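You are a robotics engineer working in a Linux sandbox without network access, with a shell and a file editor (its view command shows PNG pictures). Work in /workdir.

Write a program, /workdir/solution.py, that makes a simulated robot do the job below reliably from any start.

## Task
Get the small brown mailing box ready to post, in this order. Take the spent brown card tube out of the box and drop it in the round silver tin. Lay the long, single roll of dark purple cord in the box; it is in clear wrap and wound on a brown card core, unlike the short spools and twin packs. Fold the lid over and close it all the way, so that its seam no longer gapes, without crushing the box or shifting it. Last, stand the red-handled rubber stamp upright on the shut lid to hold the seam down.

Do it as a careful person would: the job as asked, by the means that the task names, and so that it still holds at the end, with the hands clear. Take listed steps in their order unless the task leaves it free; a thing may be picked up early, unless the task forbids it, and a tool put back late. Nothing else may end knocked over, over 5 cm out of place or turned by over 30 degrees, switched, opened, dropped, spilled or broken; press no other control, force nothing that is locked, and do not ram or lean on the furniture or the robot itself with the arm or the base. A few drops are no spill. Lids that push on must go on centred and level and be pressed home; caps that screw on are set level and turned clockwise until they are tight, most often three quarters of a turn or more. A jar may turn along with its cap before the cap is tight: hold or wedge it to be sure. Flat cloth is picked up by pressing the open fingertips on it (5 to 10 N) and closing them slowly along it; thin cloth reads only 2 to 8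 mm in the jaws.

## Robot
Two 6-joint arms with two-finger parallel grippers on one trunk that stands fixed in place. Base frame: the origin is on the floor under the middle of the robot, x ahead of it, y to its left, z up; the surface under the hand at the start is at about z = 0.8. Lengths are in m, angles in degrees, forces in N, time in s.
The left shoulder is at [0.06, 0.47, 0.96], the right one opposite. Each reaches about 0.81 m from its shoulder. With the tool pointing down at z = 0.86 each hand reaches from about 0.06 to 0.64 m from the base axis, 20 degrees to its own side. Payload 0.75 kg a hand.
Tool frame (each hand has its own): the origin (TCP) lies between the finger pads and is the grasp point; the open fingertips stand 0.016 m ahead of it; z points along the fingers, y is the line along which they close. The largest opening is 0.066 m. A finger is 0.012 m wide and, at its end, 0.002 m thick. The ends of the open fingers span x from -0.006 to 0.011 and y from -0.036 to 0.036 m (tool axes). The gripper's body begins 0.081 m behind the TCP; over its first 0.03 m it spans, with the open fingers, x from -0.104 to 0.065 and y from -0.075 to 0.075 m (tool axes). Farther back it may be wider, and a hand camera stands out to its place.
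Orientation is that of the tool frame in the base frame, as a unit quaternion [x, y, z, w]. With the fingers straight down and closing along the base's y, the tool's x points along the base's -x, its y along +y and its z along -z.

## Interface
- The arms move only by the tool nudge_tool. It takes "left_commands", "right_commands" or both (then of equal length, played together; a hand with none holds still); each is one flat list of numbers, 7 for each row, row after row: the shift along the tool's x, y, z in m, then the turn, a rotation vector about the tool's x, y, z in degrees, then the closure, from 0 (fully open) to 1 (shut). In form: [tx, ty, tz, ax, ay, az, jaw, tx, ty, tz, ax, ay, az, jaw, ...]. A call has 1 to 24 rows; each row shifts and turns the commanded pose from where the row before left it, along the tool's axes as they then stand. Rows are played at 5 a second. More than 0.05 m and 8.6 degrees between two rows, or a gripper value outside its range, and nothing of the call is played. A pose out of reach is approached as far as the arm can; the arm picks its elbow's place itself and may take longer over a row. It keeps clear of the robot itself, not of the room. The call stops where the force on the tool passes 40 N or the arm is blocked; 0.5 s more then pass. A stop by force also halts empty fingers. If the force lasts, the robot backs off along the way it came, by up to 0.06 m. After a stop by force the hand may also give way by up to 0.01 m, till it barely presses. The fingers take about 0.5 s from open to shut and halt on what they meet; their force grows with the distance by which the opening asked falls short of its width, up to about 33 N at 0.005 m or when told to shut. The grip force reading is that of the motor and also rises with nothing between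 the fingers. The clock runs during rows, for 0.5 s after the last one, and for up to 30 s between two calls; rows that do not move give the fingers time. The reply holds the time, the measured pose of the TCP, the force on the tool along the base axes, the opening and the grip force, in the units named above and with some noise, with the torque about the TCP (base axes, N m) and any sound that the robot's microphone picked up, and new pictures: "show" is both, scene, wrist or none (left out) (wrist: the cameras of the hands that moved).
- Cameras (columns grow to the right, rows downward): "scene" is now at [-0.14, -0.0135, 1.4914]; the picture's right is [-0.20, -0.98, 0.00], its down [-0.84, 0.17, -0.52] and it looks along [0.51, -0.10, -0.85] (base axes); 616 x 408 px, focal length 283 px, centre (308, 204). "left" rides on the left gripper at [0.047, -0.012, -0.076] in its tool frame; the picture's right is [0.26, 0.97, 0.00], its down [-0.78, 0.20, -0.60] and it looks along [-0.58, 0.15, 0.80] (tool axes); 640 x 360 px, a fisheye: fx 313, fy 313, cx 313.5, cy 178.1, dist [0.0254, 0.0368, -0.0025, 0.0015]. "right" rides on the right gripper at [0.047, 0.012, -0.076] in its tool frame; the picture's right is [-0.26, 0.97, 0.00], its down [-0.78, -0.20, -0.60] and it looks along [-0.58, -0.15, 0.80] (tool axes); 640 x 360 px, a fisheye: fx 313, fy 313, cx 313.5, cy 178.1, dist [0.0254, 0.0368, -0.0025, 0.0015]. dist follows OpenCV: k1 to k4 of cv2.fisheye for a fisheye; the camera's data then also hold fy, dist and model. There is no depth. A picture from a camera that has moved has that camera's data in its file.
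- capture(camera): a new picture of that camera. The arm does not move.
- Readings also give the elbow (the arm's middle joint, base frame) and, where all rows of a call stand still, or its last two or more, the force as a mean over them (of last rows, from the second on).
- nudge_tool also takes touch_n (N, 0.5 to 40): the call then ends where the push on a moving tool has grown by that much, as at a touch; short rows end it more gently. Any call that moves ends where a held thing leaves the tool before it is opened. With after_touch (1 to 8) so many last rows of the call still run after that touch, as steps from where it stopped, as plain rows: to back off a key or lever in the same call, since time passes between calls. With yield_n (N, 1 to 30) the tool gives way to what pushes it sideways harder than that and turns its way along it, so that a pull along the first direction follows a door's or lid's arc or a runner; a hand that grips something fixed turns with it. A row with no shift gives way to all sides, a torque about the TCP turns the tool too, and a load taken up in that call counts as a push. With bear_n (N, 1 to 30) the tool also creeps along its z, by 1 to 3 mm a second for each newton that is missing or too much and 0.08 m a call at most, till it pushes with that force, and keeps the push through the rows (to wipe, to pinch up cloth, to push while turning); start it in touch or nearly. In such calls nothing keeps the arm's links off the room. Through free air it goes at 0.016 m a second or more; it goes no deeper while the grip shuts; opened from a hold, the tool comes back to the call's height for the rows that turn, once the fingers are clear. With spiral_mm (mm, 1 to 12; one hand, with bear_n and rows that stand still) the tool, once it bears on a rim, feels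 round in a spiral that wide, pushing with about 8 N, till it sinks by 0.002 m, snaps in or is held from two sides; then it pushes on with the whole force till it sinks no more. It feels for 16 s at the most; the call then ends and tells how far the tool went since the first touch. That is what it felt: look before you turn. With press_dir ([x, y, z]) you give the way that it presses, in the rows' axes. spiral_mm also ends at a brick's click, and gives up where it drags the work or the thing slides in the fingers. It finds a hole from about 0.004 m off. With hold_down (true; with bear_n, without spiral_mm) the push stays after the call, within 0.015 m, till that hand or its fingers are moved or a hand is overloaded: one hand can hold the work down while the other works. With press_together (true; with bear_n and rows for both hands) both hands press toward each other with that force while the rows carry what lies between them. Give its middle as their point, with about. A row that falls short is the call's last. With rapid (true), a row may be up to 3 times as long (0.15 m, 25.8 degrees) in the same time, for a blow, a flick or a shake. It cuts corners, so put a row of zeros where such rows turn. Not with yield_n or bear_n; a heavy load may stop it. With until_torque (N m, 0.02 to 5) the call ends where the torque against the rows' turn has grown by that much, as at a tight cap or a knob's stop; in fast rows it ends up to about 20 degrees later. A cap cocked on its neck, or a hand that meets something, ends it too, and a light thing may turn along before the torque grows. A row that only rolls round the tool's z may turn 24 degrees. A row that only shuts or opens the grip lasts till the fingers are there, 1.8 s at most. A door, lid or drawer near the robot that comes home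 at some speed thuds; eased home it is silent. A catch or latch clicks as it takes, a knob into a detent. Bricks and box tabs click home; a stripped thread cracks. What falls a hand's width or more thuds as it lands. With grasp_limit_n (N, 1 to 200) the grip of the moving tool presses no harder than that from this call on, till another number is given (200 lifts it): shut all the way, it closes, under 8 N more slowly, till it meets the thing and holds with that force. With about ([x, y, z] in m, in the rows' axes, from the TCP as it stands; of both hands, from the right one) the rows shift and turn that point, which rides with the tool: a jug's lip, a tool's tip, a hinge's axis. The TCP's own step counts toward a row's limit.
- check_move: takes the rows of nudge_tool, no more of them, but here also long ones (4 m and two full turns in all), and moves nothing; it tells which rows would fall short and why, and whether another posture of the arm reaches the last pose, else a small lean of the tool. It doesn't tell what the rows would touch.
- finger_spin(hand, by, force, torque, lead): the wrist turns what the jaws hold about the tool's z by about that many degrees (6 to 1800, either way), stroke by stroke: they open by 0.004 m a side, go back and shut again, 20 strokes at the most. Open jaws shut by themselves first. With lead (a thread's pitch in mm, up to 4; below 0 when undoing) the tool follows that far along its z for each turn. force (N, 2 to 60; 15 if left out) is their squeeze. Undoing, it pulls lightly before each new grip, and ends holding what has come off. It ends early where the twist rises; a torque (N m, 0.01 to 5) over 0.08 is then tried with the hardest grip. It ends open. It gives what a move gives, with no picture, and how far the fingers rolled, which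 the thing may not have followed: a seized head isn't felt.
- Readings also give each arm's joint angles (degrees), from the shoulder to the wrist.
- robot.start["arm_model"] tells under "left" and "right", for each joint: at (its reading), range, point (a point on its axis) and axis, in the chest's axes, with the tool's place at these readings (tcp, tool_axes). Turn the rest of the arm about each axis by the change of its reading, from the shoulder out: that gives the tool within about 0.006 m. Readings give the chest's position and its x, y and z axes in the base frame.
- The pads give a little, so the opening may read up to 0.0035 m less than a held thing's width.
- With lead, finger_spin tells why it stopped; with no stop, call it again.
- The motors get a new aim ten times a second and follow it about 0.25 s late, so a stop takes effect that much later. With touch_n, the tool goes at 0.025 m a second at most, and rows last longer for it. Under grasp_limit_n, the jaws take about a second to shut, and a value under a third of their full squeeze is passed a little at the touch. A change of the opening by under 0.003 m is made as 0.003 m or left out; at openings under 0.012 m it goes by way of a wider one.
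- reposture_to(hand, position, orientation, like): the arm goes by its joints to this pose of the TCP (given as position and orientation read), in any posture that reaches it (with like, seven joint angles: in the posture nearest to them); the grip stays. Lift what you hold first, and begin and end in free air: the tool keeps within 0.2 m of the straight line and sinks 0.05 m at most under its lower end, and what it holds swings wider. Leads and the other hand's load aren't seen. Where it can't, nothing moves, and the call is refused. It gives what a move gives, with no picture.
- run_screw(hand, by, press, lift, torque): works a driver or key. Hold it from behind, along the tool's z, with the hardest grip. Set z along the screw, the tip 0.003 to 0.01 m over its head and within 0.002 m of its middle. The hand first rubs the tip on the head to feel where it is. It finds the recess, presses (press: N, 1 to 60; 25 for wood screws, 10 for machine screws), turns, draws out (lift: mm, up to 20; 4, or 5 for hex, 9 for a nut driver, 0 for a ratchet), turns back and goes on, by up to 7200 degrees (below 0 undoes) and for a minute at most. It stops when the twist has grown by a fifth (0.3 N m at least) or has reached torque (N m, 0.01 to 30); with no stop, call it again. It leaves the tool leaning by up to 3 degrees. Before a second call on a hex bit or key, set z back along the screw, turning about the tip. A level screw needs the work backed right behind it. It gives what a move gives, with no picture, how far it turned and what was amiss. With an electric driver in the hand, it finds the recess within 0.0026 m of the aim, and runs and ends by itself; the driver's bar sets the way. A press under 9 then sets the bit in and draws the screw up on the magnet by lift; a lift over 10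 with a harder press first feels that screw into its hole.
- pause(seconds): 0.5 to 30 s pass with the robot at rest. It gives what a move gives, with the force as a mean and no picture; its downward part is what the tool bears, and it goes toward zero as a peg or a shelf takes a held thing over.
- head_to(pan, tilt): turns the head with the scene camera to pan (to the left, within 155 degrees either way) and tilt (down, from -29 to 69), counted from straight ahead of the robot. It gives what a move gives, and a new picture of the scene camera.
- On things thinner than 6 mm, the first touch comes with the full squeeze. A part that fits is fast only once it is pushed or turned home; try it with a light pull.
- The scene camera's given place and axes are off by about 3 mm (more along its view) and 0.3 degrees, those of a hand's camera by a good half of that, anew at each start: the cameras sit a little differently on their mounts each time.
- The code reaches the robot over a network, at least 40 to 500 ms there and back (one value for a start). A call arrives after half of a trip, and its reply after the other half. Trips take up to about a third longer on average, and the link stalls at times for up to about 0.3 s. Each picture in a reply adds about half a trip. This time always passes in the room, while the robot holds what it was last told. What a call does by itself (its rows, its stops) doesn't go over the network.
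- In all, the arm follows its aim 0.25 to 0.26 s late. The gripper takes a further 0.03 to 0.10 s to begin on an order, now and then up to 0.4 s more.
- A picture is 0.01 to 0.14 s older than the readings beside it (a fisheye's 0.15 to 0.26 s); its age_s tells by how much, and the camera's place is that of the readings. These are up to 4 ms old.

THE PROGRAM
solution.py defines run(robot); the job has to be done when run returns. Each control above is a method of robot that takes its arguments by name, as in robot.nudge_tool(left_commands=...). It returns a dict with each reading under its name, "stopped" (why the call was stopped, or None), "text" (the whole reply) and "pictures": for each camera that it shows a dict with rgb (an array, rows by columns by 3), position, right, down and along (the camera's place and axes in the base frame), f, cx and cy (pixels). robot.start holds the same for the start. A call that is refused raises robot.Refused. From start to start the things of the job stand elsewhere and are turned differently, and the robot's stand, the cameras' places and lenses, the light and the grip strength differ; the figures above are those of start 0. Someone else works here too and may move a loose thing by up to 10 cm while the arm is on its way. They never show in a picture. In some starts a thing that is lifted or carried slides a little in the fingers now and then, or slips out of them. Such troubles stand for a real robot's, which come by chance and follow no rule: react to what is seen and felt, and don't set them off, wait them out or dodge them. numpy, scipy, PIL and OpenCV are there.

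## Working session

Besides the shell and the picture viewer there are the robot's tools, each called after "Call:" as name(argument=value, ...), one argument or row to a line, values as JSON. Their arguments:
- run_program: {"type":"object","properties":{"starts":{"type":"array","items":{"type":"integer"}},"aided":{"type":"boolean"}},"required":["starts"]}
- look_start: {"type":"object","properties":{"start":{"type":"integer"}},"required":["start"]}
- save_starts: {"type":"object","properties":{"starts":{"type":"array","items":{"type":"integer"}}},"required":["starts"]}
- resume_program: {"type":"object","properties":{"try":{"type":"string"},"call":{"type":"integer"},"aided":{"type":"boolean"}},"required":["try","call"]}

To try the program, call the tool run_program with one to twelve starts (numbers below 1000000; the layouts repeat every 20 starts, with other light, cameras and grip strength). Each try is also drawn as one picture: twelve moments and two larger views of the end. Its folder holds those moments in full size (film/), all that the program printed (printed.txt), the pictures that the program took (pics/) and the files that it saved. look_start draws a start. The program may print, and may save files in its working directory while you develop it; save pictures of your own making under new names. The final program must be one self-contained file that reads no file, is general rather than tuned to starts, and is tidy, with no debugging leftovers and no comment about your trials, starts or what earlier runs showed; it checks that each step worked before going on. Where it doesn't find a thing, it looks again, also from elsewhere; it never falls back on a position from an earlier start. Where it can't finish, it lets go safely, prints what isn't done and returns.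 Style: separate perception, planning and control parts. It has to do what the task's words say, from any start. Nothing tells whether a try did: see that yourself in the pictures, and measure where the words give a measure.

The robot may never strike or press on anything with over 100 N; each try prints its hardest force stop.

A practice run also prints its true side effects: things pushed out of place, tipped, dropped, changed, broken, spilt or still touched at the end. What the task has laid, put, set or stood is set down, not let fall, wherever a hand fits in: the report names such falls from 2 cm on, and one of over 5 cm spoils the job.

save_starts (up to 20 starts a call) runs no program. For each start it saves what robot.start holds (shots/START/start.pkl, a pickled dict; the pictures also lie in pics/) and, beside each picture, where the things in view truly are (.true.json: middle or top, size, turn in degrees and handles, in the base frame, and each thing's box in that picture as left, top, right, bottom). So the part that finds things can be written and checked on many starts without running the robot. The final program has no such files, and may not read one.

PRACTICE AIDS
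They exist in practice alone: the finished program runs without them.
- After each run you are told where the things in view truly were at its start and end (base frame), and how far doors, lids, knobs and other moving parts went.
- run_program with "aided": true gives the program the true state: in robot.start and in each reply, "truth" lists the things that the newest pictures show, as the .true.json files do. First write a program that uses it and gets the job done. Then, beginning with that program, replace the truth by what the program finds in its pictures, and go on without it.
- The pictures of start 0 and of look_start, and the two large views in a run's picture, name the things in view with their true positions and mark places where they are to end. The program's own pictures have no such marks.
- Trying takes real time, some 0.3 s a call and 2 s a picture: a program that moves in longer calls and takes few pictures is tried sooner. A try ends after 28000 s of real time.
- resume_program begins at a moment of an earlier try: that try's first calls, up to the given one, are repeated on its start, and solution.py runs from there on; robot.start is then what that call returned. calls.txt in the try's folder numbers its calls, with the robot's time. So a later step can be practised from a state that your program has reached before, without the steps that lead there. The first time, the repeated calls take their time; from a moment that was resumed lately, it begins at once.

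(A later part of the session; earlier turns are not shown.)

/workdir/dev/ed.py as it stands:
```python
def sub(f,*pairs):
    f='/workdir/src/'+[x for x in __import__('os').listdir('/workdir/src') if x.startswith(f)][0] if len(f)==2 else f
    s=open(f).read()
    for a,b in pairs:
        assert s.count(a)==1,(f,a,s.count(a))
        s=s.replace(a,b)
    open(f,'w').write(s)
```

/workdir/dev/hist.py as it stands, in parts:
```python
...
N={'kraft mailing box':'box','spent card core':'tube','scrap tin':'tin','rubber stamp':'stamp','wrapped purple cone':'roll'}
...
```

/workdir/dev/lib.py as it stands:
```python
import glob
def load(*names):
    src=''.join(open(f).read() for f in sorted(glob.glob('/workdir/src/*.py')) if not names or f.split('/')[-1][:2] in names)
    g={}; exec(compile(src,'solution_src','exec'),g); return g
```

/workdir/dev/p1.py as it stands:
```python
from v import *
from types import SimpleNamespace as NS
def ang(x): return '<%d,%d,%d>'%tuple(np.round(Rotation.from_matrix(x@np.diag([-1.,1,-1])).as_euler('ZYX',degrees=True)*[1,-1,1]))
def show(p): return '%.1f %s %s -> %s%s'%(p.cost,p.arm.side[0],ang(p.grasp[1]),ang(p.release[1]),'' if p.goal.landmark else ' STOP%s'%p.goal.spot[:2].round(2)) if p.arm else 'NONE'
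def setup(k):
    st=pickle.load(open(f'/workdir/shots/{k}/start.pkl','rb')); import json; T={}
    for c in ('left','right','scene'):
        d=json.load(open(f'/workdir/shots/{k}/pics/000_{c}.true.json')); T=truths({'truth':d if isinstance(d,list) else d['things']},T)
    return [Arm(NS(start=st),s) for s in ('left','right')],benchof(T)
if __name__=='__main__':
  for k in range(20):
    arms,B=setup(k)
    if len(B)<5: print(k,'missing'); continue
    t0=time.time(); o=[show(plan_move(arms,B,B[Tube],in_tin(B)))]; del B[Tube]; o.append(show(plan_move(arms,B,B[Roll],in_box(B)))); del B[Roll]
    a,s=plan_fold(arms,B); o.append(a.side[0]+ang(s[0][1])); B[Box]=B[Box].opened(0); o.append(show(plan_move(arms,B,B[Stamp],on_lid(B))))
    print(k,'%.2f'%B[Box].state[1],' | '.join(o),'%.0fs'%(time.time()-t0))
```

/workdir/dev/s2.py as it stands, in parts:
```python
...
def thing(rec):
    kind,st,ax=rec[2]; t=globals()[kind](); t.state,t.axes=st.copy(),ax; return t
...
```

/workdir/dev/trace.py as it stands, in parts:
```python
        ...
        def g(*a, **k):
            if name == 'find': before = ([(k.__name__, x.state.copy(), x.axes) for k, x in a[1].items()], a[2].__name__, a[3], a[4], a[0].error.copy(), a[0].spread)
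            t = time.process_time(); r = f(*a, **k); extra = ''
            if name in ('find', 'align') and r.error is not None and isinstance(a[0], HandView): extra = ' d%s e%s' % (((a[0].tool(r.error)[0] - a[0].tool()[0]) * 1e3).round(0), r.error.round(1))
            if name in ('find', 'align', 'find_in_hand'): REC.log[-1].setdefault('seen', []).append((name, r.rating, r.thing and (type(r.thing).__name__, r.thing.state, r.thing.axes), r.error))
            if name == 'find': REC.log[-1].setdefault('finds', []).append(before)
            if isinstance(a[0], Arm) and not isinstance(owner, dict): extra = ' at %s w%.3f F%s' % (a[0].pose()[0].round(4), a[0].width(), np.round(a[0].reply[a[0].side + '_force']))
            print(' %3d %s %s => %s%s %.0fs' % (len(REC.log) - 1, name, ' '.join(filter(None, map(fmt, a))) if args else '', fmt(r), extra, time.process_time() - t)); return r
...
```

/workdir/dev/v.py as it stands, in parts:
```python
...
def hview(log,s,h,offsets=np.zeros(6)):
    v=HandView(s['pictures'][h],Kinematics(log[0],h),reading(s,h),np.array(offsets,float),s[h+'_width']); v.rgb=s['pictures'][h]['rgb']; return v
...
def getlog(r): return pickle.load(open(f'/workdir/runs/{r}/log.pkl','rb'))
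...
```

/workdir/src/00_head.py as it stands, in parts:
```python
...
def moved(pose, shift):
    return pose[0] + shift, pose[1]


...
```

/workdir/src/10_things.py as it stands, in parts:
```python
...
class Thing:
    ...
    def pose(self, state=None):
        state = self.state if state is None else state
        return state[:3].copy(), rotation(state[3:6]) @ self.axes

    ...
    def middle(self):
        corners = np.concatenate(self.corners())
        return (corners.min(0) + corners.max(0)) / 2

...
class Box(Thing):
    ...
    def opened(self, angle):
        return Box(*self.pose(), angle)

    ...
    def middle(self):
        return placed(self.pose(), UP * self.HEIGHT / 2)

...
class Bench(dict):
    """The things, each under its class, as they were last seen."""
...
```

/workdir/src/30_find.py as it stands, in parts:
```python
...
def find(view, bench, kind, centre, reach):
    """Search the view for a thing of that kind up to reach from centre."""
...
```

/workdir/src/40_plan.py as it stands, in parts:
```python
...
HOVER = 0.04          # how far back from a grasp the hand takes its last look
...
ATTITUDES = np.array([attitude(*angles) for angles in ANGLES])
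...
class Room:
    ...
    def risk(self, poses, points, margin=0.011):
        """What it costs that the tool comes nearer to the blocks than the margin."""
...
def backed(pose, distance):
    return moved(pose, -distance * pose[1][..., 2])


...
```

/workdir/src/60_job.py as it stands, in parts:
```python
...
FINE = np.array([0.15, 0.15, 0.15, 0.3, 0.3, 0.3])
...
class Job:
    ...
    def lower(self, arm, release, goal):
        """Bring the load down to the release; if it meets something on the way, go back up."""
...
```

```bash
cd /workdir; cat > /tmp/e.py <<'E'
import sys; sys.path.insert(0,'/workdir/dev')
from ed import sub
sub('40',('''        pose = poses[0][index], ATTITUDES[index]
        return room.risk([pose, backed(pose, HOVER / 2), backed(pose, HOVER), moved(pose, shift)], points, 0.009)''',
'''        pose = poses[0][index] + 0.003 * way, ATTITUDES[index]      # the fingers may brush the wall
        return room.risk([pose, backed(pose, HOVER / 2), backed(pose, HOVER), moved(pose, shift)], points)'''))
E
python3 /tmp/e.py; cd dev; python3 s4.py | cut -c1-150; cat > refind.py <<'E'
from v import *
# replay of the finds of the 018 runs on hand views, against the truth
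from hist import N
for r in sys.argv[1:]:
    log=getlog(r); B=Bench(); T={}; out=[]; prev=None
    for i,s in enumerate(log):
        for t in s.get('truth',[]):
            if t['name'] in N and 'centre' in t: T[N[t['name']]]=t
        for k,(nm,rating,th,e) in enumerate(s.get('seen',[])):
            if not th or nm=='find_in_hand': continue
            K=globals()[th[0]]; t=K(); t.state,t.axes=th[1].copy(),th[2]; h=list(s['pictures'])[0] if s['pictures'] else None
            if K in (Box,Tin) and rating>.5:
                if K is Box and nm=='find' and Box in B: t=t.opened(B[Box].angle)
                if nm=='find' or K is Box: B[K]=t
            if nm=='find' and K in (Tube,Roll) and h in('left','right') and k==1:
                tr=T[K.__name__.lower()]; key=(K,tuple(np.round(tr['centre'],2)))
                if key==prev or tr['centre'][:2] in ([.39,0],[.39,.1],[.39,.05]): continue
                prev=key
                v=hview(log,s,h,e); v.spread=FINE/3; t0=time.time(); g=find(v,B,K,np.array(tr['centre'])+[.02,0,0],.13)
                off=np.array(T['box']['centre'])-B[Box].middle()
                print(r,i,K.__name__,'was %.2f now %.2f'%(rating,g.rating),'err',((g.thing.middle()+off-tr['centre'])*1e3).round(),'dip %.0f true %.0f'%(np.degrees(np.arcsin(abs(g.thing.pose()[1][2,2]))),abs(90-tr['tilt'])),'%.0fs'%(time.time()-t0))
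E
python3 refind.py 018_start{40,41,43,44,46,48,49,57} 017_start25
```

```text
tube far wall True NONE 1s | nudge ('l', '<-180,-22,0>', [10.0, -0.0, 5.0]) [-24.   0.   0.] 0s
tube 46 True NONE 1s | nudge ('r', '<-180,-22,0>', [18.0, -11.0, 5.0]) [-28.  16.   0.] 0s
tube hinge True NONE 1s | nudge ('l', '<-105,26,-24>', [-10.0, 0.0, 5.0]) [24.  0.  0.] 0s
tube left True NONE 1s | nudge ('r', '<105,34,0>', [0.0, 9.0, 5.0]) [ -0. -22.   0.] 0s
tube corner True NONE 1s | nudge ('l', '<15,-30,-24>', [-6.0, -10.0, 5.0]) [13. 23.  0.] 0s
tube tin True NONE 1s | nudge ('r', '<-75,42,0>', [22.0, -13.0, 5.0]) [-28.  16.   0.] 0s
tube lean True 19.9 r <0,-22,16> -> <30,-22,0> 6s | nudge ('r', '<135,34,8>', [-21.0, 0.0, 10.0]) [32.  0.  0.] 0s
tube under lid True NONE 1s | nudge ('l', '<-15,58,16>', [9.0, -0.0, 5.0]) [-22.   0.   0.] 0s
roll left True NONE 0s | nudge ('l', '<-105,42,0>', [3.0, -13.0, 5.0]) [-8. 29.  0.] 0s
roll right True NONE 1s | nudge ('r', '<105,42,0>', [3.0, 13.0, 5.0]) [ -8. -29.   0.] 0s
roll in far True NONE 1s | nudge ('r', '<30,10,8>', [14.0, -0.0, 5.0]) [-32.   0.   0.] 0s
roll in hinge True NONE 1s | nudge ('r', '<120,34,16>', [-14.0, -0.0, 5.0]) [32.  0.  0.] 0s
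roll out far True NONE 1s | nudge ('r', '<105,58,8>', [-14.0, 0.0, 5.0]) [32.  0.  0.] 0s
stamp 44 True 10.7 r <33,26,0> -> <165,-64,0> 0s | nudge ('r', '<45,26,0>', [51.0, 0.0, 5.0]) [-32.   0.   0.] 0s
stamp 44b True 6.7 r <33,26,0> -> <103,26,0> STOP[ 0.34 -0.25] 1s | nudge ('r', '<45,34,0>', [49.0, 28.0, 5.0]) [-28. -16.   0.] 0s
018_start40 24 Tube was 0.94 now 0.94 err [-0. -1.  1.] dip 0 true 0 2s
018_start40 47 Roll was 0.98 now 0.85 err [-14.  -0.   1.] dip 0 true 1 3s
018_start40 65 Roll was 0.82 now 0.78 err [-8.  9.  1.] dip 0 true 1 4s
018_start41 14 Tube was 0.82 now 0.82 err [1. 1. 0.] dip 90 true 90 2s
018_start41 28 Tube was 0.67 now 0.67 err [ 3.  4. -9.] dip 0 true 33 3s
018_start43 22 Tube was 0.80 now 0.80 err [-0.  0.  0.] dip 90 true 90 3s
018_start43 41 Tube was 0.83 now 0.83 err [-0.  1.  0.] dip 90 true 90 2s
018_start43 64 Roll was 0.85 now 0.72 err [-8.  7.  1.] dip 6 true 1 3s
018_start43 86 Roll was 0.96 now 0.66 err [-7. -1. -2.] dip 0 true 1 3s
018_start44 26 Tube was 0.95 now 0.94 err [ 0. -0.  1.] dip 0 true 0 2s
018_start44 53 Roll was 0.94 now 0.84 err [ 1. 13.  2.] dip 3 true 1 3s
018_start44 69 Roll was 0.96 now 0.70 err [6. 6. 0.] dip 0 true 1 4s
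018_start46 25 Tube was 0.37 now 0.36 err [109.   6.   6.] dip 90 true 0 3s
018_start46 51 Roll was 0.32 now 0.55 err [-9.  5.  9.] dip 31 true 1 3s
018_start48 39 Tube was 0.95 now 0.97 err [ 0. -1.  0.] dip 89 true 90 3s
018_start48 60 Roll was 0.74 now 0.14 err [33.  3.  1.] dip 0 true 1 2s
018_start48 79 Roll was 0.96 now 0.90 err [-7.  9.  0.] dip 0 true 1 4s
018_start49 14 Tube was 0.86 now 0.87 err [0. 1. 0.] dip 90 true 90 3s
018_start49 34 Tube was 0.73 now 0.72 err [ 2. -1.  1.] dip 0 true 0 3s
018_start49 54 Tube was 0.28 now 0.19 err [93. 70. -3.] dip 0 true 0 3s
018_start49 78 Roll was 0.72 now 0.62 err [-7.  4. 12.] dip 31 true 1 3s
018_start57 14 Tube was 0.84 now 0.88 err [-0.  1.  0.] dip 90 true 90 2s
018_start57 94 Tube was 0.92 now 0.90 err [-7.  4.  1.] dip 0 true 0 2s
018_start57 113 Roll was 0.93 now 0.72 err [-15.   1.   1.] dip 0 true 1 3s
018_start57 131 Roll was 0.82 now 0.72 err [-9. 11.  1.] dip 0 true 1 3s
017_start25 59 Tube was 0.82 now 0.81 err [-1. -2.  0.] dip 90 true 90 3s
```

```bash
cd /workdir && wc -l src/*.py && cat src/00_head.py src/10_things.py
```

```text
  117 src/00_head.py
  264 src/10_things.py
  257 src/20_see.py
  100 src/30_find.py
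  360 src/40_plan.py
  137 src/50_control.py
  373 src/60_job.py
 1608 total
"""Pack a mailing box: card tube into the tin, cord roll into the box, lid shut, stamp on top.

Perception fits the outlines of the things' shapes to the pictures, which also gives the error
of each hand's pose readings. Planning picks poses and routes that are in reach and clear of the
things. Control plays them on the soft arms. The job ties these together and checks every step.
Lengths are in metres and angles in degrees; a pose is a pair (position, rotation matrix).
"""
import copy
import functools
import itertools
from collections import namedtuple

import cv2
import numpy as np
from scipy.optimize import least_squares
from scipy.spatial.transform import Rotation

# ======================================================================== geometry

TABLE = 0.8
WORK_AREA = np.array([[0.17, -0.55], [0.58, 0.55]])
STOCK_LINE = 0.515    # beyond this x, the bench is heaped with other spools and packs
UP = np.array([0.0, 0.0, 1.0])


def rotation(vector):
    return cv2.Rodrigues(np.radians(vector, dtype=float))[0]


def turn(axes, angles):
    """Turns about the named axes, each as the turns before it have left it."""
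    return functools.reduce(np.matmul, [rotation([angle * (axis == name) for name in "XYZ"])
                                        for axis, angle in zip(axes, angles)])


def rotation_vector(matrix):
    return Rotation.from_matrix(matrix).as_rotvec(degrees=True)


def unit(vectors):
    return vectors / (np.linalg.norm(vectors, axis=-1, keepdims=True) + 1e-12)


def bearing(vector):
    return np.degrees(np.arctan2(vector[1], vector[0]))


def swing(start, end):
    """The least rotation that takes one direction to another, or an array of such."""
    angle = np.arccos((start * end).sum(-1, keepdims=True).clip(-1, 1))
    return Rotation.from_rotvec(unit(np.cross(start, end)) * angle).as_matrix()


def degrees_between(axes, other):
    return np.linalg.norm(rotation_vector(axes.T @ other))


def attitude(yaw, lean=0.0, side=0.0):
    """Tool axes with the fingers down, then tipped ahead by lean and to the left by side."""
    return turn("ZYX", [yaw, -lean, side]) @ np.diag([-1.0, 1.0, -1.0])


def moved(pose, shift):
    return pose[0] + shift, pose[1]


def placed(pose, points):
    return pose[0] + np.asarray(points) @ pose[1].T


def inverse(pose):
    return -pose[0] @ pose[1], pose[1].T


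def chained(outer, inner):
    """The pose of what has the inner pose in the frame of the outer one."""
    return placed(outer, inner[0]), outer[1] @ inner[1]


def between(start, end, step, degrees):
    """Poses on the straight way to end, at most step and degrees apart; start is left out."""
    shift, twist = end[0] - start[0], rotation_vector(start[1].T @ end[1])
    count = int(max(1, np.ceil(np.linalg.norm(shift) / step), np.ceil(np.linalg.norm(twist) / degrees)))
    return [(start[0] + shift * k / count, start[1] @ rotation(twist * k / count)) for k in range(1, count + 1)]


def thinned(poses, step, degrees):
    """As few of the closely spaced poses as keeps them at most step and degrees apart; the first is left out."""
    kept = poses[:1]
    for pose, following in zip(poses[1:], poses[2:]):
        if len(between(kept[-1], following, step, degrees)) > 1:
            kept.append(pose)
    return kept[1:] + poses[-1:]


def cuboid(xs, ys, zs):
    return np.array(list(itertools.product(xs, ys, zs)), float)


def edge_points(corners, count):
    """Points on the lines between all pairs of corners."""
    return np.concatenate([np.linspace(a, b, count) for a, b in itertools.combinations(corners, 2)])


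def grid(reach, step):
    """Offsets on a square grid, up to reach from its middle."""
    line = np.arange(-(reach // step), reach // step + 1) * step
    points = np.stack(np.meshgrid(line, line), -1).reshape(-1, 2)
    return points[np.linalg.norm(points, axis=1) <= reach + step / 2]


def lathe(profile, count=32):
    """Points of a body of revolution about z, from (radius, height) pairs."""
    angles = np.linspace(0, 2 * np.pi, count, endpoint=False)
    return np.array([[r * np.cos(a), r * np.sin(a), z] for r, z in profile for a in angles])


# ======================================================================== the things

# A tone is a weighted sum of the logarithms of red, green and blue. It is higher inside a part
# than around it, by about 1 across a clear edge, whatever the exposure and the colour cast.
KRAFT = np.array([0.6, 0.0, -1.0]) / 0.3
DEEP_BROWN = np.array([0.75, 0.0, -1.0]) / 0.3
RED = np.array([1.0, -1.0, 0.0]) / 0.7
DARK = np.array([-1.0, -1.0, -1.0]) / 2.0
DARK_PURPLE = np.array([-0.72, -0.72, 0.65]) / 0.45
BLUE = np.array([0.0, -1.0, 1.0]) / 0.33
MAGENTA = np.array([1.0, -2.0, 1.0]) / 0.33
STEEL = np.array([-1.0, 0.0, 0.85]) / 0.25
SHADE = np.array([-1.0, -1.0, -1.0]) / 0.7

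# A convex part: its corner points, its tone, and the thing's other parts that hide its outline.
# A flat one shows only from the side that it faces.
Part = namedtuple("Part", "points tone hidden_by faces", defaults=((), None))
# A cuboid between two opposite corners, which are given in the frame of its pose.
Block = namedtuple("Block", "pose low high")


def ledge(front, right, low, high):
    """A block on the bench that reaches from that x and y on, between two heights over its top."""
    return Block((TABLE * UP, np.eye(3)), (front, right, low), (1, 1, high))


def lying(height, yaws, spin=0.0, dip=0.0):
    """Stances with the thing's z level or dipping, one for each yaw."""
    return [(height, turn("ZYZ", [yaw, 90 + dip, spin])) for yaw in yaws]


class Thing:
    """A known shape. Its state is its position and a rotation vector that is added to its axes;
    spread tells how far off each of these numbers may be."""

    NAME, PARTS = "", ()
    STANCES = ()          # the ways in which it can rest: the height of its origin, and its axes
    PERCHES = ()          # and those in which it needs a wall to rest on or against
    SPREAD = (0.01, 0.01, 0.0005, 0.5, 0.5, 15)     # of its state, once it is roughly found
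    STEP = 0.004          # the spacing of the places at which it is looked for
    HUES = ()             # tones that its first part must show against what lies around it
    GRAIN = 0.0           # finer detail than this only disturbs the fit of its outline

    def __init__(self, position=np.zeros(3), axes=np.eye(3)):
        self.state, self.axes = np.r_[position, 0.0, 0.0, 0.0], axes
        self.spread = np.zeros(6)

    def at(self, position, axes):
        """A copy in another pose."""
        other = copy.deepcopy(self)
        other.state[:6], other.axes = np.r_[position, 0.0, 0.0, 0.0], axes
        return other

    def pose(self, state=None):
        state = self.state if state is None else state
        return state[:3].copy(), rotation(state[3:6]) @ self.axes

    def corners(self, state=None):
        pose = self.pose(state)
        return [placed(pose, part.points) for part in self.PARTS]

    def middle(self):
        corners = np.concatenate(self.corners())
        return (corners.min(0) + corners.max(0)) / 2

    def blocks(self):
        """Blocks that hold all of the thing's matter."""
        return [Block(self.pose(), part.points.min(0), part.points.max(0)) for part in self.PARTS
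                if part.faces is None]


class Box(Thing):
    """Its x runs from the hinge to the seam; the lid's angle is a seventh number of its state."""

    NAME, STEP, SPREAD = "mailing box", 0.008, Thing.SPREAD + (10,)
    DEPTH, WIDTH, HEIGHT, FLOOR, WALL = 0.104, 0.14, 0.042, 0.004, 0.003
    HINGE = np.array([-DEPTH / 2, 0.0, HEIGHT + 0.001])
    PARTS = (Part(cuboid((-DEPTH / 2, DEPTH / 2), (-WIDTH / 2, WIDTH / 2), (0, HEIGHT)), KRAFT, (1, 2)),
             Part(cuboid((0, 0.1075), (-WIDTH / 2, WIDTH / 2), (-0.001, 0.001)), KRAFT, (0, 2)),
             Part(cuboid((0.1055, 0.1075), (-0.059, 0.059), (-0.02, 0)), KRAFT, (0, 1)))
    STANCES = [(0.0, turn("Z", [yaw])) for yaw in range(-84, 85, 12)]

    def __init__(self, position=np.zeros(3), axes=np.eye(3), angle=110.0):
        super().__init__(position, axes)
        self.state, self.spread = np.r_[self.state, angle], np.zeros(7)

    @property
    def angle(self):
        return self.state[6]

    def opened(self, angle):
        return Box(*self.pose(), angle)

    def lid(self, state=None):
        """The lid's frame: at the hinge, x along the lid and z out of its top."""
        state = self.state if state is None else state
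        return chained(self.pose(state), (self.HINGE, rotation([0, -state[6], 0])))

    def corners(self, state=None):
        frames = self.pose(state), self.lid(state), self.lid(state)
        return [placed(frame, part.points) for frame, part in zip(frames, self.PARTS)]

    def middle(self):
        return placed(self.pose(), UP * self.HEIGHT / 2)

    def inset(self, points):
        """How far inside the walls the points lie, seen from above."""
        local = abs(placed(inverse(self.pose()), points))
        return np.minimum(self.DEPTH / 2 - local[..., 0], self.WIDTH / 2 - local[..., 1]) - self.WALL

    def blocks(self):
        x, y, z, wall = self.DEPTH / 2, self.WIDTH / 2, self.HEIGHT, self.WALL
        walls = [((-x, -y, 0), (wall - x, y, z)), ((x - wall, -y, 0), (x, y, z)),
                 ((-x, -y, 0), (x, wall - y, z)), ((-x, y - wall, 0), (x, y, z))]
        return ([Block(self.pose(), *ends) for ends in walls]
                + [Block(self.lid(), part.points.min(0), part.points.max(0)) for part in self.PARTS[1:]])


class Tin(Thing):
    NAME, RADIUS, HEIGHT, FLOOR = "tin", 0.036, 0.05, 0.004
    PARTS = (Part(lathe([(RADIUS - 0.001, HEIGHT)]), STEEL),
             Part(lathe([(RADIUS, 0), (RADIUS, HEIGHT)]), SHADE))
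    STANCES, SPREAD = [(0.0, np.eye(3))], (0.01, 0.01, 0.0005, 0, 0, 0)

    def inset(self, points):
        return self.RADIUS - 0.002 - np.linalg.norm(points[..., :2] - self.state[:2], axis=-1)

    def blocks(self):
        return [Block((self.state[:3], turn("Z", [angle])), (self.RADIUS - 0.002, -0.01, 0),
                      (self.RADIUS, 0.01, self.HEIGHT)) for angle in range(0, 360, 30)]


class Portable(Thing):
    """A thing that is round about its z where the fingers take it."""

    SPINE, BALL = (), 0.0115          # the middles and the radius of balls that fill it
    OPENING = 0.066       # of the fingers as they come to it
    SQUEEZE = 0.0         # in newtons
    WIDTH = 0.0           # what the opening reads with it in the fingers
    WIDTHS = (0.0, 0.0)   # and the least and the most that it may read
    SLACK = 0.012         # how much the fingers open to let go of it
    FLAT = 0.0            # under this opening it is held the wrong way up
    SKEW = 4.0            # how far the fingers may have to turn it as they close
    SHALLOWS = (0, 0.006, 0.011)      # how far short of its handle the fingers may take it
    LEAN = -10            # of the hand that looks for it on the bench
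    PITCHES = (0, -15, 15, -35, 35)   # turns in the fingers that are tried when it is looked at there

    def handle(self):
        """Where to take it, in its own frame."""
        return np.zeros(3)

    def balls(self):
        return placed(self.pose(), self.SPINE)

    def stops(self):
        """Stances in which it may be put down on the way: its first one, and its present one turned round."""
        position, axes = self.pose()
        height = position[2] - np.concatenate(self.corners())[:, 2].min()
        return self.STANCES[:1] + [(height, turn("Z", [yaw]) @ axes) for yaw in (0, 70, -70) if abs(axes[2, 2]) < 0.5]


class Tube(Portable):
    NAME, RADIUS, LENGTH = "card tube", 0.0115, 0.042
    PARTS = (Part(lathe([(RADIUS, -LENGTH / 2), (RADIUS, LENGTH / 2)]), DEEP_BROWN),
             Part(lathe([(RADIUS - 0.002, LENGTH / 2)]), SHADE, faces=UP),
             Part(lathe([(RADIUS - 0.002, -LENGTH / 2)]), SHADE, faces=-UP))
    STANCES = [(LENGTH / 2, np.eye(3))] + lying(RADIUS, range(0, 180, 20))
    PERCHES = lying(0.021, range(0, 360, 24), dip=35) + lying(0.0238, range(0, 360, 30), dip=60)
    SPINE = np.outer([-0.0095, 0, 0.0095], UP)
    OPENING, SQUEEZE, WIDTH, WIDTHS = 0.038, 6.0, 0.023, (0.012, 0.03)

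    @property
    def SKEW(self):
        return 4.0 + 21.0 * abs(self.pose()[1][2, 2])

    def handle(self):
        return UP * 0.012 * self.pose()[1][2, 2]


class Roll(Portable):
    NAME, RADIUS, LENGTH, GRAIN = "roll of cord", 0.0152, 0.086, 0.0014
    PARTS = (Part(lathe([(0.011, -LENGTH / 2), (RADIUS, -0.037), (RADIUS, 0.037), (0.011, LENGTH / 2)]),
                  DARK_PURPLE),)
    HUES = (BLUE, MAGENTA)
    STANCES = lying(RADIUS, range(0, 180, 12))
    PERCHES = (lying(RADIUS + Box.HEIGHT - Box.FLOOR / 2, range(0, 180, 12))
               + lying(0.033, range(0, 360, 12), dip=-23) + lying(0.043, range(0, 360, 12), dip=-36))
    SPINE = np.outer(np.linspace(-0.038, 0.038, 17), UP)
    WRAP = np.array([0.018, 0.018, 0.054])
    SQUEEZE, WIDTH, WIDTHS, SLACK = 12.0, 0.043, (0.02, 0.052), 0.007
    FLAT = 0.035          # the wrap has a stiff fin, which holds the lid open if it stands up
    SHALLOWS = (0.006,)
    PITCHES = ()          # from so close, the glare on the wrap hides its ends

    def blocks(self):
        return [Block(self.pose(), -self.WRAP, self.WRAP)]


class Stamp(Portable):
    NAME = "stamp"
    PARTS = (Part(lathe([(0.0065, 0.0395), (0.0136, 0.062), (0.0137, 0.065), (0.0101, 0.0764), (0.004, 0.078)]),
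                  RED, (1,)),
             Part(lathe([(0.0087, 0.024), (0.0085, 0.03), (0.0065, 0.0395)]), RED, (0,)),
             Part(cuboid((-0.0145, 0.0145), (-0.03, 0.03), (0.002, 0.0235)), DARK, (0, 1)))
    HUES = (RED * 1.5,)
    STANCES = ([(0.0, turn("Z", [yaw])) for yaw in range(0, 180, 15)]
               + lying(0.0145, range(0, 360, 15)) + lying(0.032, range(0, 360, 15), 90, 12))
    SPINE = np.r_[cuboid([0], (-0.018, 0.018), [0.012]), np.outer(np.arange(0.012, 0.07, 0.009), UP)]
    SQUEEZE, WIDTH, WIDTHS, SLACK, LEAN = 20.0, 0.026, (0.008, 0.033), 0.032, 15

    def handle(self):
        return UP * 0.063


class Bench(dict):
    """The things, each under its class, as they were last seen."""

    # The top, which a fingertip may come close to, and the raised stock at the back of the bench.
    FIXTURES = [ledge(0, -1, -1, -0.008), ledge(0.57, -0.03, 0.06, 0.155), ledge(0.61, -0.03, 0.06, 0.22),
                ledge(0.67, -1, 0, 0.22)]
    # What a hand that is on its way keeps clear of besides: the top itself and the loose stock on it.
    STOCK = [ledge(0, -1, -1, 0.003), ledge(STOCK_LINE, -1, 0, 0.04)]

    def others(self, *kinds):
        return [thing for kind, thing in self.items() if kind not in kinds]

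    def blocks(self, *left_out):
        return self.FIXTURES + [block for thing in self.others(*left_out) for block in thing.blocks()]

    def holder(self, point):
        """The kind of container that the point is in or close to, if any."""
        kind = max((Tin, Box), key=lambda kind: self[kind].inset(point))
        return kind if self[kind].inset(point) > -0.04 else None

    def admits(self, thing):
        """Whether the thing could rest where it is: borne on both sides of its middle, and in no wall."""
        if not isinstance(thing, Portable):
            return True
        balls = thing.balls()
        gaps = self.wall_gaps(balls) - thing.BALL
        borne = np.minimum(gaps, balls[:, 2] - self.floor(balls, type(thing)) - thing.BALL) < 0.01
        reach = (balls - balls.mean(0))[borne, :2] @ thing.pose()[1][:2, 2]
        return gaps.min() > -0.003 and (reach < 0.003).any() and (reach > -0.003).any()

    def wall_gaps(self, points):
        """How far the points are from the walls of the box and the tin."""
        gaps = np.full(np.shape(points)[:-1], np.inf)
        for container in self.others(Tube, Roll, Stamp):
            aside, above = abs(container.inset(points) + 0.0015) - 0.0015, points[..., 2] - TABLE - container.HEIGHT
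            gaps = np.minimum(gaps, np.hypot(aside.clip(0), above.clip(0)))
        return gaps

    def floor(self, points, kind):
        """The height at which a thing of that kind would come to rest under each point."""
        heights = np.full(np.shape(points)[:-1], TABLE)
        if issubclass(kind, Portable):
            if Box in self:
                top = Box.FLOOR if self[Box].angle > 30 else Box.HEIGHT + 0.002
                heights = np.where(self[Box].inset(points) > 0, TABLE + top, heights)
            if Tin in self:
                heights = np.where(self[Tin].inset(points) > 0, TABLE + Tin.FLOOR, heights)
        return heights
```

```bash
cd /workdir && cat src/20_see.py src/30_find.py
```

```text
# ======================================================================== perception

BLADE = np.array([[x, y, z] for x, thick, z in ((-0.002, 0.002, 0.017), (0.007, 0.002, 0.017),
                                                (-0.012, 0.022, -0.06), (0.023, 0.022, -0.04)) for y in (0, thick)])
ROOT = cuboid((-0.006, 0.028), (0, 0.023), (-0.08, -0.046))


def finger_points(width):
    """Points all over each convex piece of the two fingers, in the tool frame."""
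    return [(edge_points(corners, 5) + [0, width / 2, 0]) * [1, sign, 1]
            for corners in (BLADE, ROOT) for sign in (1, -1)]


def screened(eye, points, blocks):
    """Whether one of the blocks stands between the eye and each point."""
    hidden = np.zeros(len(points), bool)
    for pose, low, high in blocks:
        start, rays = placed(inverse(pose), eye), (points - eye) @ pose[1] + 1e-12
        near, far = (low - start) / rays, (high - start) / rays
        enter, leave = np.minimum(near, far).max(1), np.maximum(near, far).min(1)
        hidden |= (0 < enter) & (enter < leave) & (enter < 0.98)
    return hidden


class View:
    """A picture, its camera, and the blocks that hide things in it.

    error (a rotation vector and a shift) has to be added to the camera's given pose; spread
    tells how far off each of its numbers may be.
    """

    def __init__(self, picture):
        self.colour = cv2.GaussianBlur(picture["rgb"].astype(np.float32), (0, 0), 0.7)
        self.logs = np.log(self.colour + 8)
        self.axes = Rotation.from_matrix(np.array([picture[k] for k in ("right", "down", "along")]).T).as_matrix()
        self.position = np.array(picture["position"], float)
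        self.focal, self.centre = picture["f"], np.array([picture["cx"], picture["cy"]]) - 0.5
        self.fisheye = picture.get("dist")
        self.error, self.spread, self.screens = np.zeros(6), np.zeros(6), []
        self.open = np.zeros(self.logs.shape[:2], np.uint8)
        self.open[3:-3, 3:-3] = 1

    def camera(self, error=None):
        error = self.error if error is None else error
        return self.position + error[3:], rotation(error[:3]) @ self.axes

    def doubts(self, error):
        """What speaks against an error beyond its spread, as residuals."""
        return []

    def project(self, points, error=None):
        position, axes = self.camera(error)
        local = (points - position) @ axes
        if self.fisheye is None:
            return self.centre + self.focal * local[..., :2] / np.maximum(local[..., 2:], 1e-3)
        radius = np.linalg.norm(local[..., :2], axis=-1, keepdims=True) + 1e-12
        angle = np.arctan2(radius, local[..., 2:])
        bend = 1 + sum(k * np.minimum(angle, 1.5) ** (2 * i + 2) for i, k in enumerate(self.fisheye))
        return self.centre + self.focal * angle * bend * local[..., :2] / radius

    def suited_to(self, thing, others=()):
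        """A copy that is no finer than the thing's grain, and in which the others hide what is behind them."""
        view = copy.copy(self)
        view.screens = [block for other in others for block in other.blocks()]
        scale = np.linalg.norm(thing.middle() - self.camera()[0]) / max(self.focal * thing.GRAIN, 1e-9)
        if scale < 1:
            colour, unhidden = (cv2.resize(image.astype(np.float32), None, None, scale, scale, cv2.INTER_AREA)
                                for image in (self.colour, self.open))
            view.colour, view.open = cv2.GaussianBlur(colour, (0, 0), 0.7), np.uint8(unhidden > 0.99)
            view.logs = np.log(view.colour + 8)
            view.focal, view.centre = self.focal * scale, (self.centre + 0.5) * scale - 0.5
        return view

    def pixels_per_metre(self, point):
        return self.focal / np.linalg.norm(point - self.camera()[0])

    def hull(self, points):
        return cv2.convexHull(np.round(self.project(points)).clip(-5000, 5000).astype(np.int32))

    def hide(self, points, margin):
        """Leave out the part of the picture that a convex body covers."""
        cv2.fillConvexPoly(self.open, self.hull(points), 0)
        cv2.polylines(self.open, [self.hull(points)], True, 0, 2 * margin)

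    @staticmethod
    def sample(image, pixels):
        """The image's values at an array of pixel places."""
        count = pixels.size // 2
        rows = np.resize(pixels.astype(np.float32), (count // 256 + 1, 256, 2))
        values = cv2.remap(image, rows, None, cv2.INTER_LINEAR, borderMode=cv2.BORDER_REPLICATE)
        return values.reshape(-1, *image.shape[2:])[:count].reshape(pixels.shape[:-1] + image.shape[2:])

    def sees(self, pixels):
        return self.sample(self.open, pixels) > 0


class HandView(View):
    """A picture of a hand's camera; its error is what has to be added to the six joint readings."""

    def __init__(self, picture, kinematics, reading, offsets, width):
        super().__init__(picture)
        self.picture, self.kinematics, self.joints = picture, kinematics, kinematics.joints(reading)
        self.mount = chained(inverse(reading), (self.position, self.axes))
        self.error, self.height = offsets.copy(), reading[0][2]
        for points in finger_points(width):
            self.hide(placed(self.tool(), points), 9)

    def tool(self, error=None):
        return self.kinematics.pose(self.joints + (self.error if error is None else error))

    def camera(self, error=None):
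        return chained(self.tool(error), self.mount)

    def doubts(self, error):
        """A picture tells the hand's height poorly, while its reading is nearly right."""
        return [(self.tool(error)[0][2] - self.height) / 0.002]

    def from_tool(self):
        """The same picture, with the tool's frame in place of the base frame."""
        view = View(self.picture)
        (view.position, view.axes), view.open = self.mount, self.open
        return view


class Outline:
    """Points along a thing's outline in a view, each tied to two corners of its shape."""

    def __init__(self, view, thing, spacing=3.0):
        self.thing = thing
        eye, axes = view.camera()
        corners = thing.corners()
        ahead = unit(unit(np.concatenate(corners) - eye).mean(0))
        across = unit(np.cross(ahead, axes[:, 1]))
        frame = np.array([across, np.cross(ahead, across), ahead]).T

        def flatten(points):
            local = (points - eye) @ frame
            return (local[:, :2] / np.maximum(local[:, 2:], 1e-3) * view.focal).astype(np.float32)

        flats = [flatten(points) for points in corners]
        hulls = [cv2.convexHull(flat, returnPoints=False).ravel() for flat in flats]
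        pieces, offset = [], 0
        for index, (part, points, hull) in enumerate(zip(thing.PARTS, corners, hulls)):
            a, b = hull, np.roll(hull, -1)
            pixels = view.project(points).clip(-1000, 2000)
            ends = np.r_[0, np.cumsum(np.linalg.norm(pixels[b] - pixels[a], axis=1) + 1e-6)]
            count = int(ends[-1] / spacing) + 3
            places = (np.arange(count) + 0.5) * ends[-1] / count
            edge = np.searchsorted(ends, places) - 1
            a, b, along = a[edge], b[edge], (places - ends[edge]) / np.diff(ends)[edge]
            outward = unit(flats[index][b] - flats[index][a])[:, ::-1] * [1, -1]
            flat = flatten(points[a] + along[:, None] * (points[b] - points[a])) + 2 * outward
            shown = np.full(count, part.faces is None or thing.pose()[1] @ part.faces @ ahead < -0.25)
            for other in part.hidden_by:
                ring = flats[other][hulls[other]]
                shown &= [cv2.pointPolygonTest(ring, point, False) < 0 for point in flat.tolist()]
            pieces.append((offset + a[shown], offset + b[shown], along[shown, None], np.full(shown.sum(), index)))
            offset += len(points)
        self.first, self.second, self.share, self.parts = map(np.concatenate, zip(*pieces))
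        self.tones = np.array([part.tone for part in thing.PARTS], np.float32)[self.parts]
        points = self.points()
        self.pixels, self.clear = view.project(points), ~screened(eye, points, view.screens)
        self.normals = unit(view.project(self.points(slide=0.01)) - self.pixels)[:, ::-1] * [1, -1]

    def points(self, state=None, slide=0.0):
        corners = np.concatenate(self.thing.corners(state))
        return corners[self.first] + (self.share + slide) * (corners[self.second] - corners[self.first])

    def scores(self, view, shifts, gap):
        """The mean fall of the tone across the outline, for each shift of it in the picture."""
        pixels = self.pixels + shifts[:, None]
        inner, outer = pixels - gap * self.normals, pixels + gap * self.normals
        falls = np.einsum("snc,nc->sn", view.sample(view.logs, inner) - view.sample(view.logs, outer), self.tones)
        return (np.clip(falls, -0.3, 1) * (view.sees(inner) & view.sees(outer) & self.clear)).mean(1)

    def find_edges(self, view, reach):
        """For each point: how far out along its normal the picture has the edge, and how clearly."""
        offsets = np.arange(-reach - 3, reach + 3.01, 0.5)
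        pixels = self.pixels[:, None] + offsets[:, None] * self.normals[:, None]
        tone = np.einsum("nkc,nc->nk", view.sample(view.logs, pixels), self.tones)
        shown = view.sees(pixels) & self.clear[:, None]
        falls = ((tone[:, :-6] - tone[:, 6:]) * (shown[:, :-6] & shown[:, 6:]))[:, 3:-3]
        best = (np.sqrt(falls.clip(0)) * np.exp(-0.5 * (offsets[6:-6] / (reach + 1)) ** 2)).argmax(1)
        rows = np.arange(len(best))[:, None]
        colour = view.sample(view.colour, pixels)[rows, best[:, None] + np.arange(2, 11)]
        slopes = np.einsum("nkc,nc->nk", np.diff(colour, axis=1), colour[:, -1] - colour[:, 0]).clip(0) ** 2
        middle = (slopes * np.arange(-1.75, 2, 0.5)).sum(1) / (slopes.sum(1) + 1e-9)
        return offsets[best + 6] + middle, falls[rows[:, 0], best].clip(0, 1)


def softened(gaps, softness):
    """Residuals whose squares add up to the Cauchy loss, so that stray edges count for little."""
    return np.sign(gaps) * softness * np.sqrt(np.log1p((gaps / softness) ** 2))


class Fit:
    """Moves a thing and a view's camera, each within its spread, till outline and picture agree."""

    def __init__(self, view, thing):
        self.view, self.thing = view, thing
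        self.priors = np.r_[view.error, thing.state]

    def adjust(self, outline, targets, weights, softness):
        spreads = np.r_[self.view.spread, self.thing.spread]
        free = spreads > 0

        def unpack(numbers):
            values = self.priors.copy()
            values[free] += numbers * spreads[free]
            return values[:6], values[6:]

        def misfit(numbers):
            error, state = unpack(numbers)
            gaps = ((self.view.project(outline.points(state), error) - targets) * outline.normals).sum(1)
            return np.r_[weights * softened(gaps, softness), numbers, self.view.doubts(error)]

        now = (np.r_[self.view.error, self.thing.state] - self.priors)[free] / spreads[free]
        self.view.error, self.thing.state = unpack(least_squares(misfit, now, max_nfev=12).x)

    def slide(self, reach):
        """Slide the whole outline, by up to reach at the thing, to where the picture shows it best."""
        outline = Outline(self.view, self.thing, 5.0)
        reach *= self.view.pixels_per_metre(self.thing.middle())
        step = max(1.0, reach / 12)
        shifts = grid(reach, step)
        targets = outline.pixels + shifts[outline.scores(self.view, shifts, 1 + step).argmax()]
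        self.adjust(outline, targets, 0.3 * self.view.sees(targets), 10.0)

    def refine(self):
        """Pull the outline to the edges within an ever smaller reach; returns its support."""
        widest = np.clip(0.007 * self.view.pixels_per_metre(self.thing.middle()), 3, 10)
        for reach in np.round(np.geomspace(widest, 2, 5)):
            outline = Outline(self.view, self.thing)
            offsets, clearness = outline.find_edges(self.view, reach)
            weights = 2.5 * clearness * (clearness > 0.15) / np.sqrt(max(clearness.sum(), 20) / 20)
            self.adjust(outline, outline.pixels + offsets[:, None] * outline.normals, weights, reach / 4)
        return support(self.view, self.thing)


def exposure(view, thing):
    """The share of the outline of the thing's first part that nothing hides."""
    outline = Outline(view, thing)
    return np.mean((view.sees(outline.pixels) & outline.clear)[outline.parts == 0])


def support(view, thing):
    """The share of the visible outline that has an edge, with no part outweighing the others."""
    outline = Outline(view, thing)
    shown = view.sees(outline.pixels) & outline.clear
    slack = np.clip(0.0008 * view.pixels_per_metre(thing.middle()), 1.5, 3)
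    offsets, clearness = outline.find_edges(view, int(slack) + 1)
    counts = np.bincount(outline.parts)[outline.parts]
    weights = np.minimum(1, 0.25 * len(counts) / counts)
    met = (clearness > 0.25) & (abs(offsets) < slack) & shown
    return weights @ met / max(weights @ shown, 0.35 * weights.sum())


# How sure the sighting is (from 0 to 1), the thing as seen, and the view's error that goes with it.
Sighting = namedtuple("Sighting", "rating thing error")


def likeness(view, thing):
    """How well, from 0 to 1, the thing's hues show within its outline and stay within it."""
    if not thing.HUES:
        return 1.0
    outside = np.ones_like(view.open)
    cv2.fillConvexPoly(outside, view.hull(np.concatenate(thing.corners())), 0)
    gaps = cv2.distanceTransform(outside, cv2.DIST_L2, 3) / view.pixels_per_metre(thing.middle())
    inner, outer = (view.logs[zone & (view.open > 0)] for zone in (gaps < 0.001, (0.003 < gaps) & (gaps < 0.022)))
    if min(len(inner), len(outer)) < 10:
        return 0.0
    around = np.median(outer[outer.sum(1) >= np.median(outer.sum(1))], axis=0)
    inner, outer = (((logs - around) @ np.transpose(thing.HUES)).min(1).clip(0, 1) for logs in (inner, outer))
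    kept, spilt = (inner > 0.75).sum(), (outer > 0.75).sum()
    return np.percentile(inner, 85) * kept / (kept + 2 * spilt + 1)


def likely_poses(view, bench, thing, places, stances):
    """Yield the thing in distinct poses, on the places and in the stances, the best scoring first."""
    eye, axes = view.camera()
    places = places[(unit(places - eye) @ axes[:, 2] > 0.5) & view.sees(view.project(places + 0.015 * UP))]
    size = 0.22 * (eye[2] - TABLE)
    cells = np.unique(np.round(places / [size, size, 0.01]), axis=0, return_inverse=True)[1].ravel()
    rated = []
    for group in (places[cells == cell] for cell in np.unique(cells)):
        middle = group.mean(0)
        step = thing.STEP * view.pixels_per_metre(middle)
        for height, axes in stances:
            trial = thing.at(middle + height * UP, axes)
            shifts = view.project(trial.middle() + group - middle) - view.project(trial.middle())
            scores = Outline(view, trial, 2 * step).scores(view, shifts, 0.7 + 0.8 * step)
            rated.append((scores.max(), trial.at(group[scores.argmax()] + height * UP, axes)))
    best = []
    for _, trial in sorted(rated, key=lambda rating: -rating[0]):
        if bench.admits(trial) and all(np.linalg.norm(trial.middle() - other.middle()) > 0.015
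                                       or abs(trial.axes[:, 2] @ other.axes[:, 2]) < 0.7 for other in best):
            best.append(trial)
            yield trial


def best_sighting(sightings):
    return max(sightings, key=lambda sighting: sighting.rating, default=Sighting(0.0, None, None))


def find(view, bench, kind, centre, reach):
    """Search the view for a thing of that kind up to reach from centre."""
    thing = bench.get(kind) or kind(centre)
    view = view.suited_to(thing, bench.others(kind))
    places = np.insert(grid(reach, kind.STEP) + centre[:2], 2, TABLE, axis=1)
    places = places[(WORK_AREA[0] < places[:, :2]).all(1) & (places[:, :2] < WORK_AREA[1]).all(1)]
    places[:, 2] = bench.floor(places, kind)
    by_walls = places[bench.wall_gaps(places) < 0.035]
    error, sightings = view.error, []
    for spots, stances, perched in ((places, kind.STANCES, 0), (by_walls, kind.PERCHES, 1)):
        view.error = error
        for trial in list(itertools.islice(likely_poses(view, bench, thing, spots, stances), 6 - 2 * perched)):
            view.error, trial.spread = error, np.array(kind.SPREAD)
            trial.spread[2:5] += perched * np.array([0.002, 4, 4])
            rating = Fit(view, trial).refine() * likeness(view, trial) * bench.admits(trial)
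            rating *= min(1, 0.2 + 1.3 * exposure(view, trial))
            surprise = (0.3 * np.linalg.norm(trial.middle()[:2] - centre[:2]) + 0.08 * perched
                        + 0.05 * abs(trial.axes[2, 2] - thing.axes[2, 2]) + 4 * max(0, trial.middle()[0] - STOCK_LINE))
            sightings.append(Sighting(rating - surprise, trial, view.error))
    return best_sighting(sightings)


def align(view, bench, kind, reach, rolls=(0,)):
    """Find the hand's error from a thing that is taken to be in its place.

    The thing may seem to lie up to reach off, and the hand may be rolled by any of rolls.
    """
    view = view.suited_to(bench[kind], bench.others(kind))
    error, sightings = view.error, []
    for roll in rolls:
        view.error, trial = error, copy.deepcopy(bench[kind])
        trial.spread = np.array([0.001, 0.001, 0, 0, 0, 1, 8])[:len(trial.state)]
        fit = Fit(view, trial)
        view.error = error + np.eye(6)[5] * roll
        fit.slide(reach)
        sightings.append(Sighting(fit.refine(), trial, view.error))
    return best_sighting(sightings)


def find_in_hand(view, load):
    """Fit the load, whose pose is given in the tool frame, to its hand's view."""
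    view, sightings = view.from_tool().suited_to(load), []
    for pitch, shift in itertools.product(load.PITCHES, (0, -0.015, 0.015)):
        trial = load.at(*chained((np.array([shift, 0, 0]), rotation([0, pitch, 0])), load.pose()))
        trial.spread = np.array([0.008, 0.002, 0.004, 2, 1 + max(load.PITCHES) / 7, 4])
        fit = Fit(view, trial)
        fit.slide(0.006)
        rating = fit.refine() * likeness(view, trial)
        surprise = degrees_between(trial.pose()[1], load.pose()[1]) / 300
        sightings.append(Sighting(rating - surprise - 4 * np.linalg.norm(trial.middle() - load.middle()), trial, None))
    return best_sighting(sightings)
```

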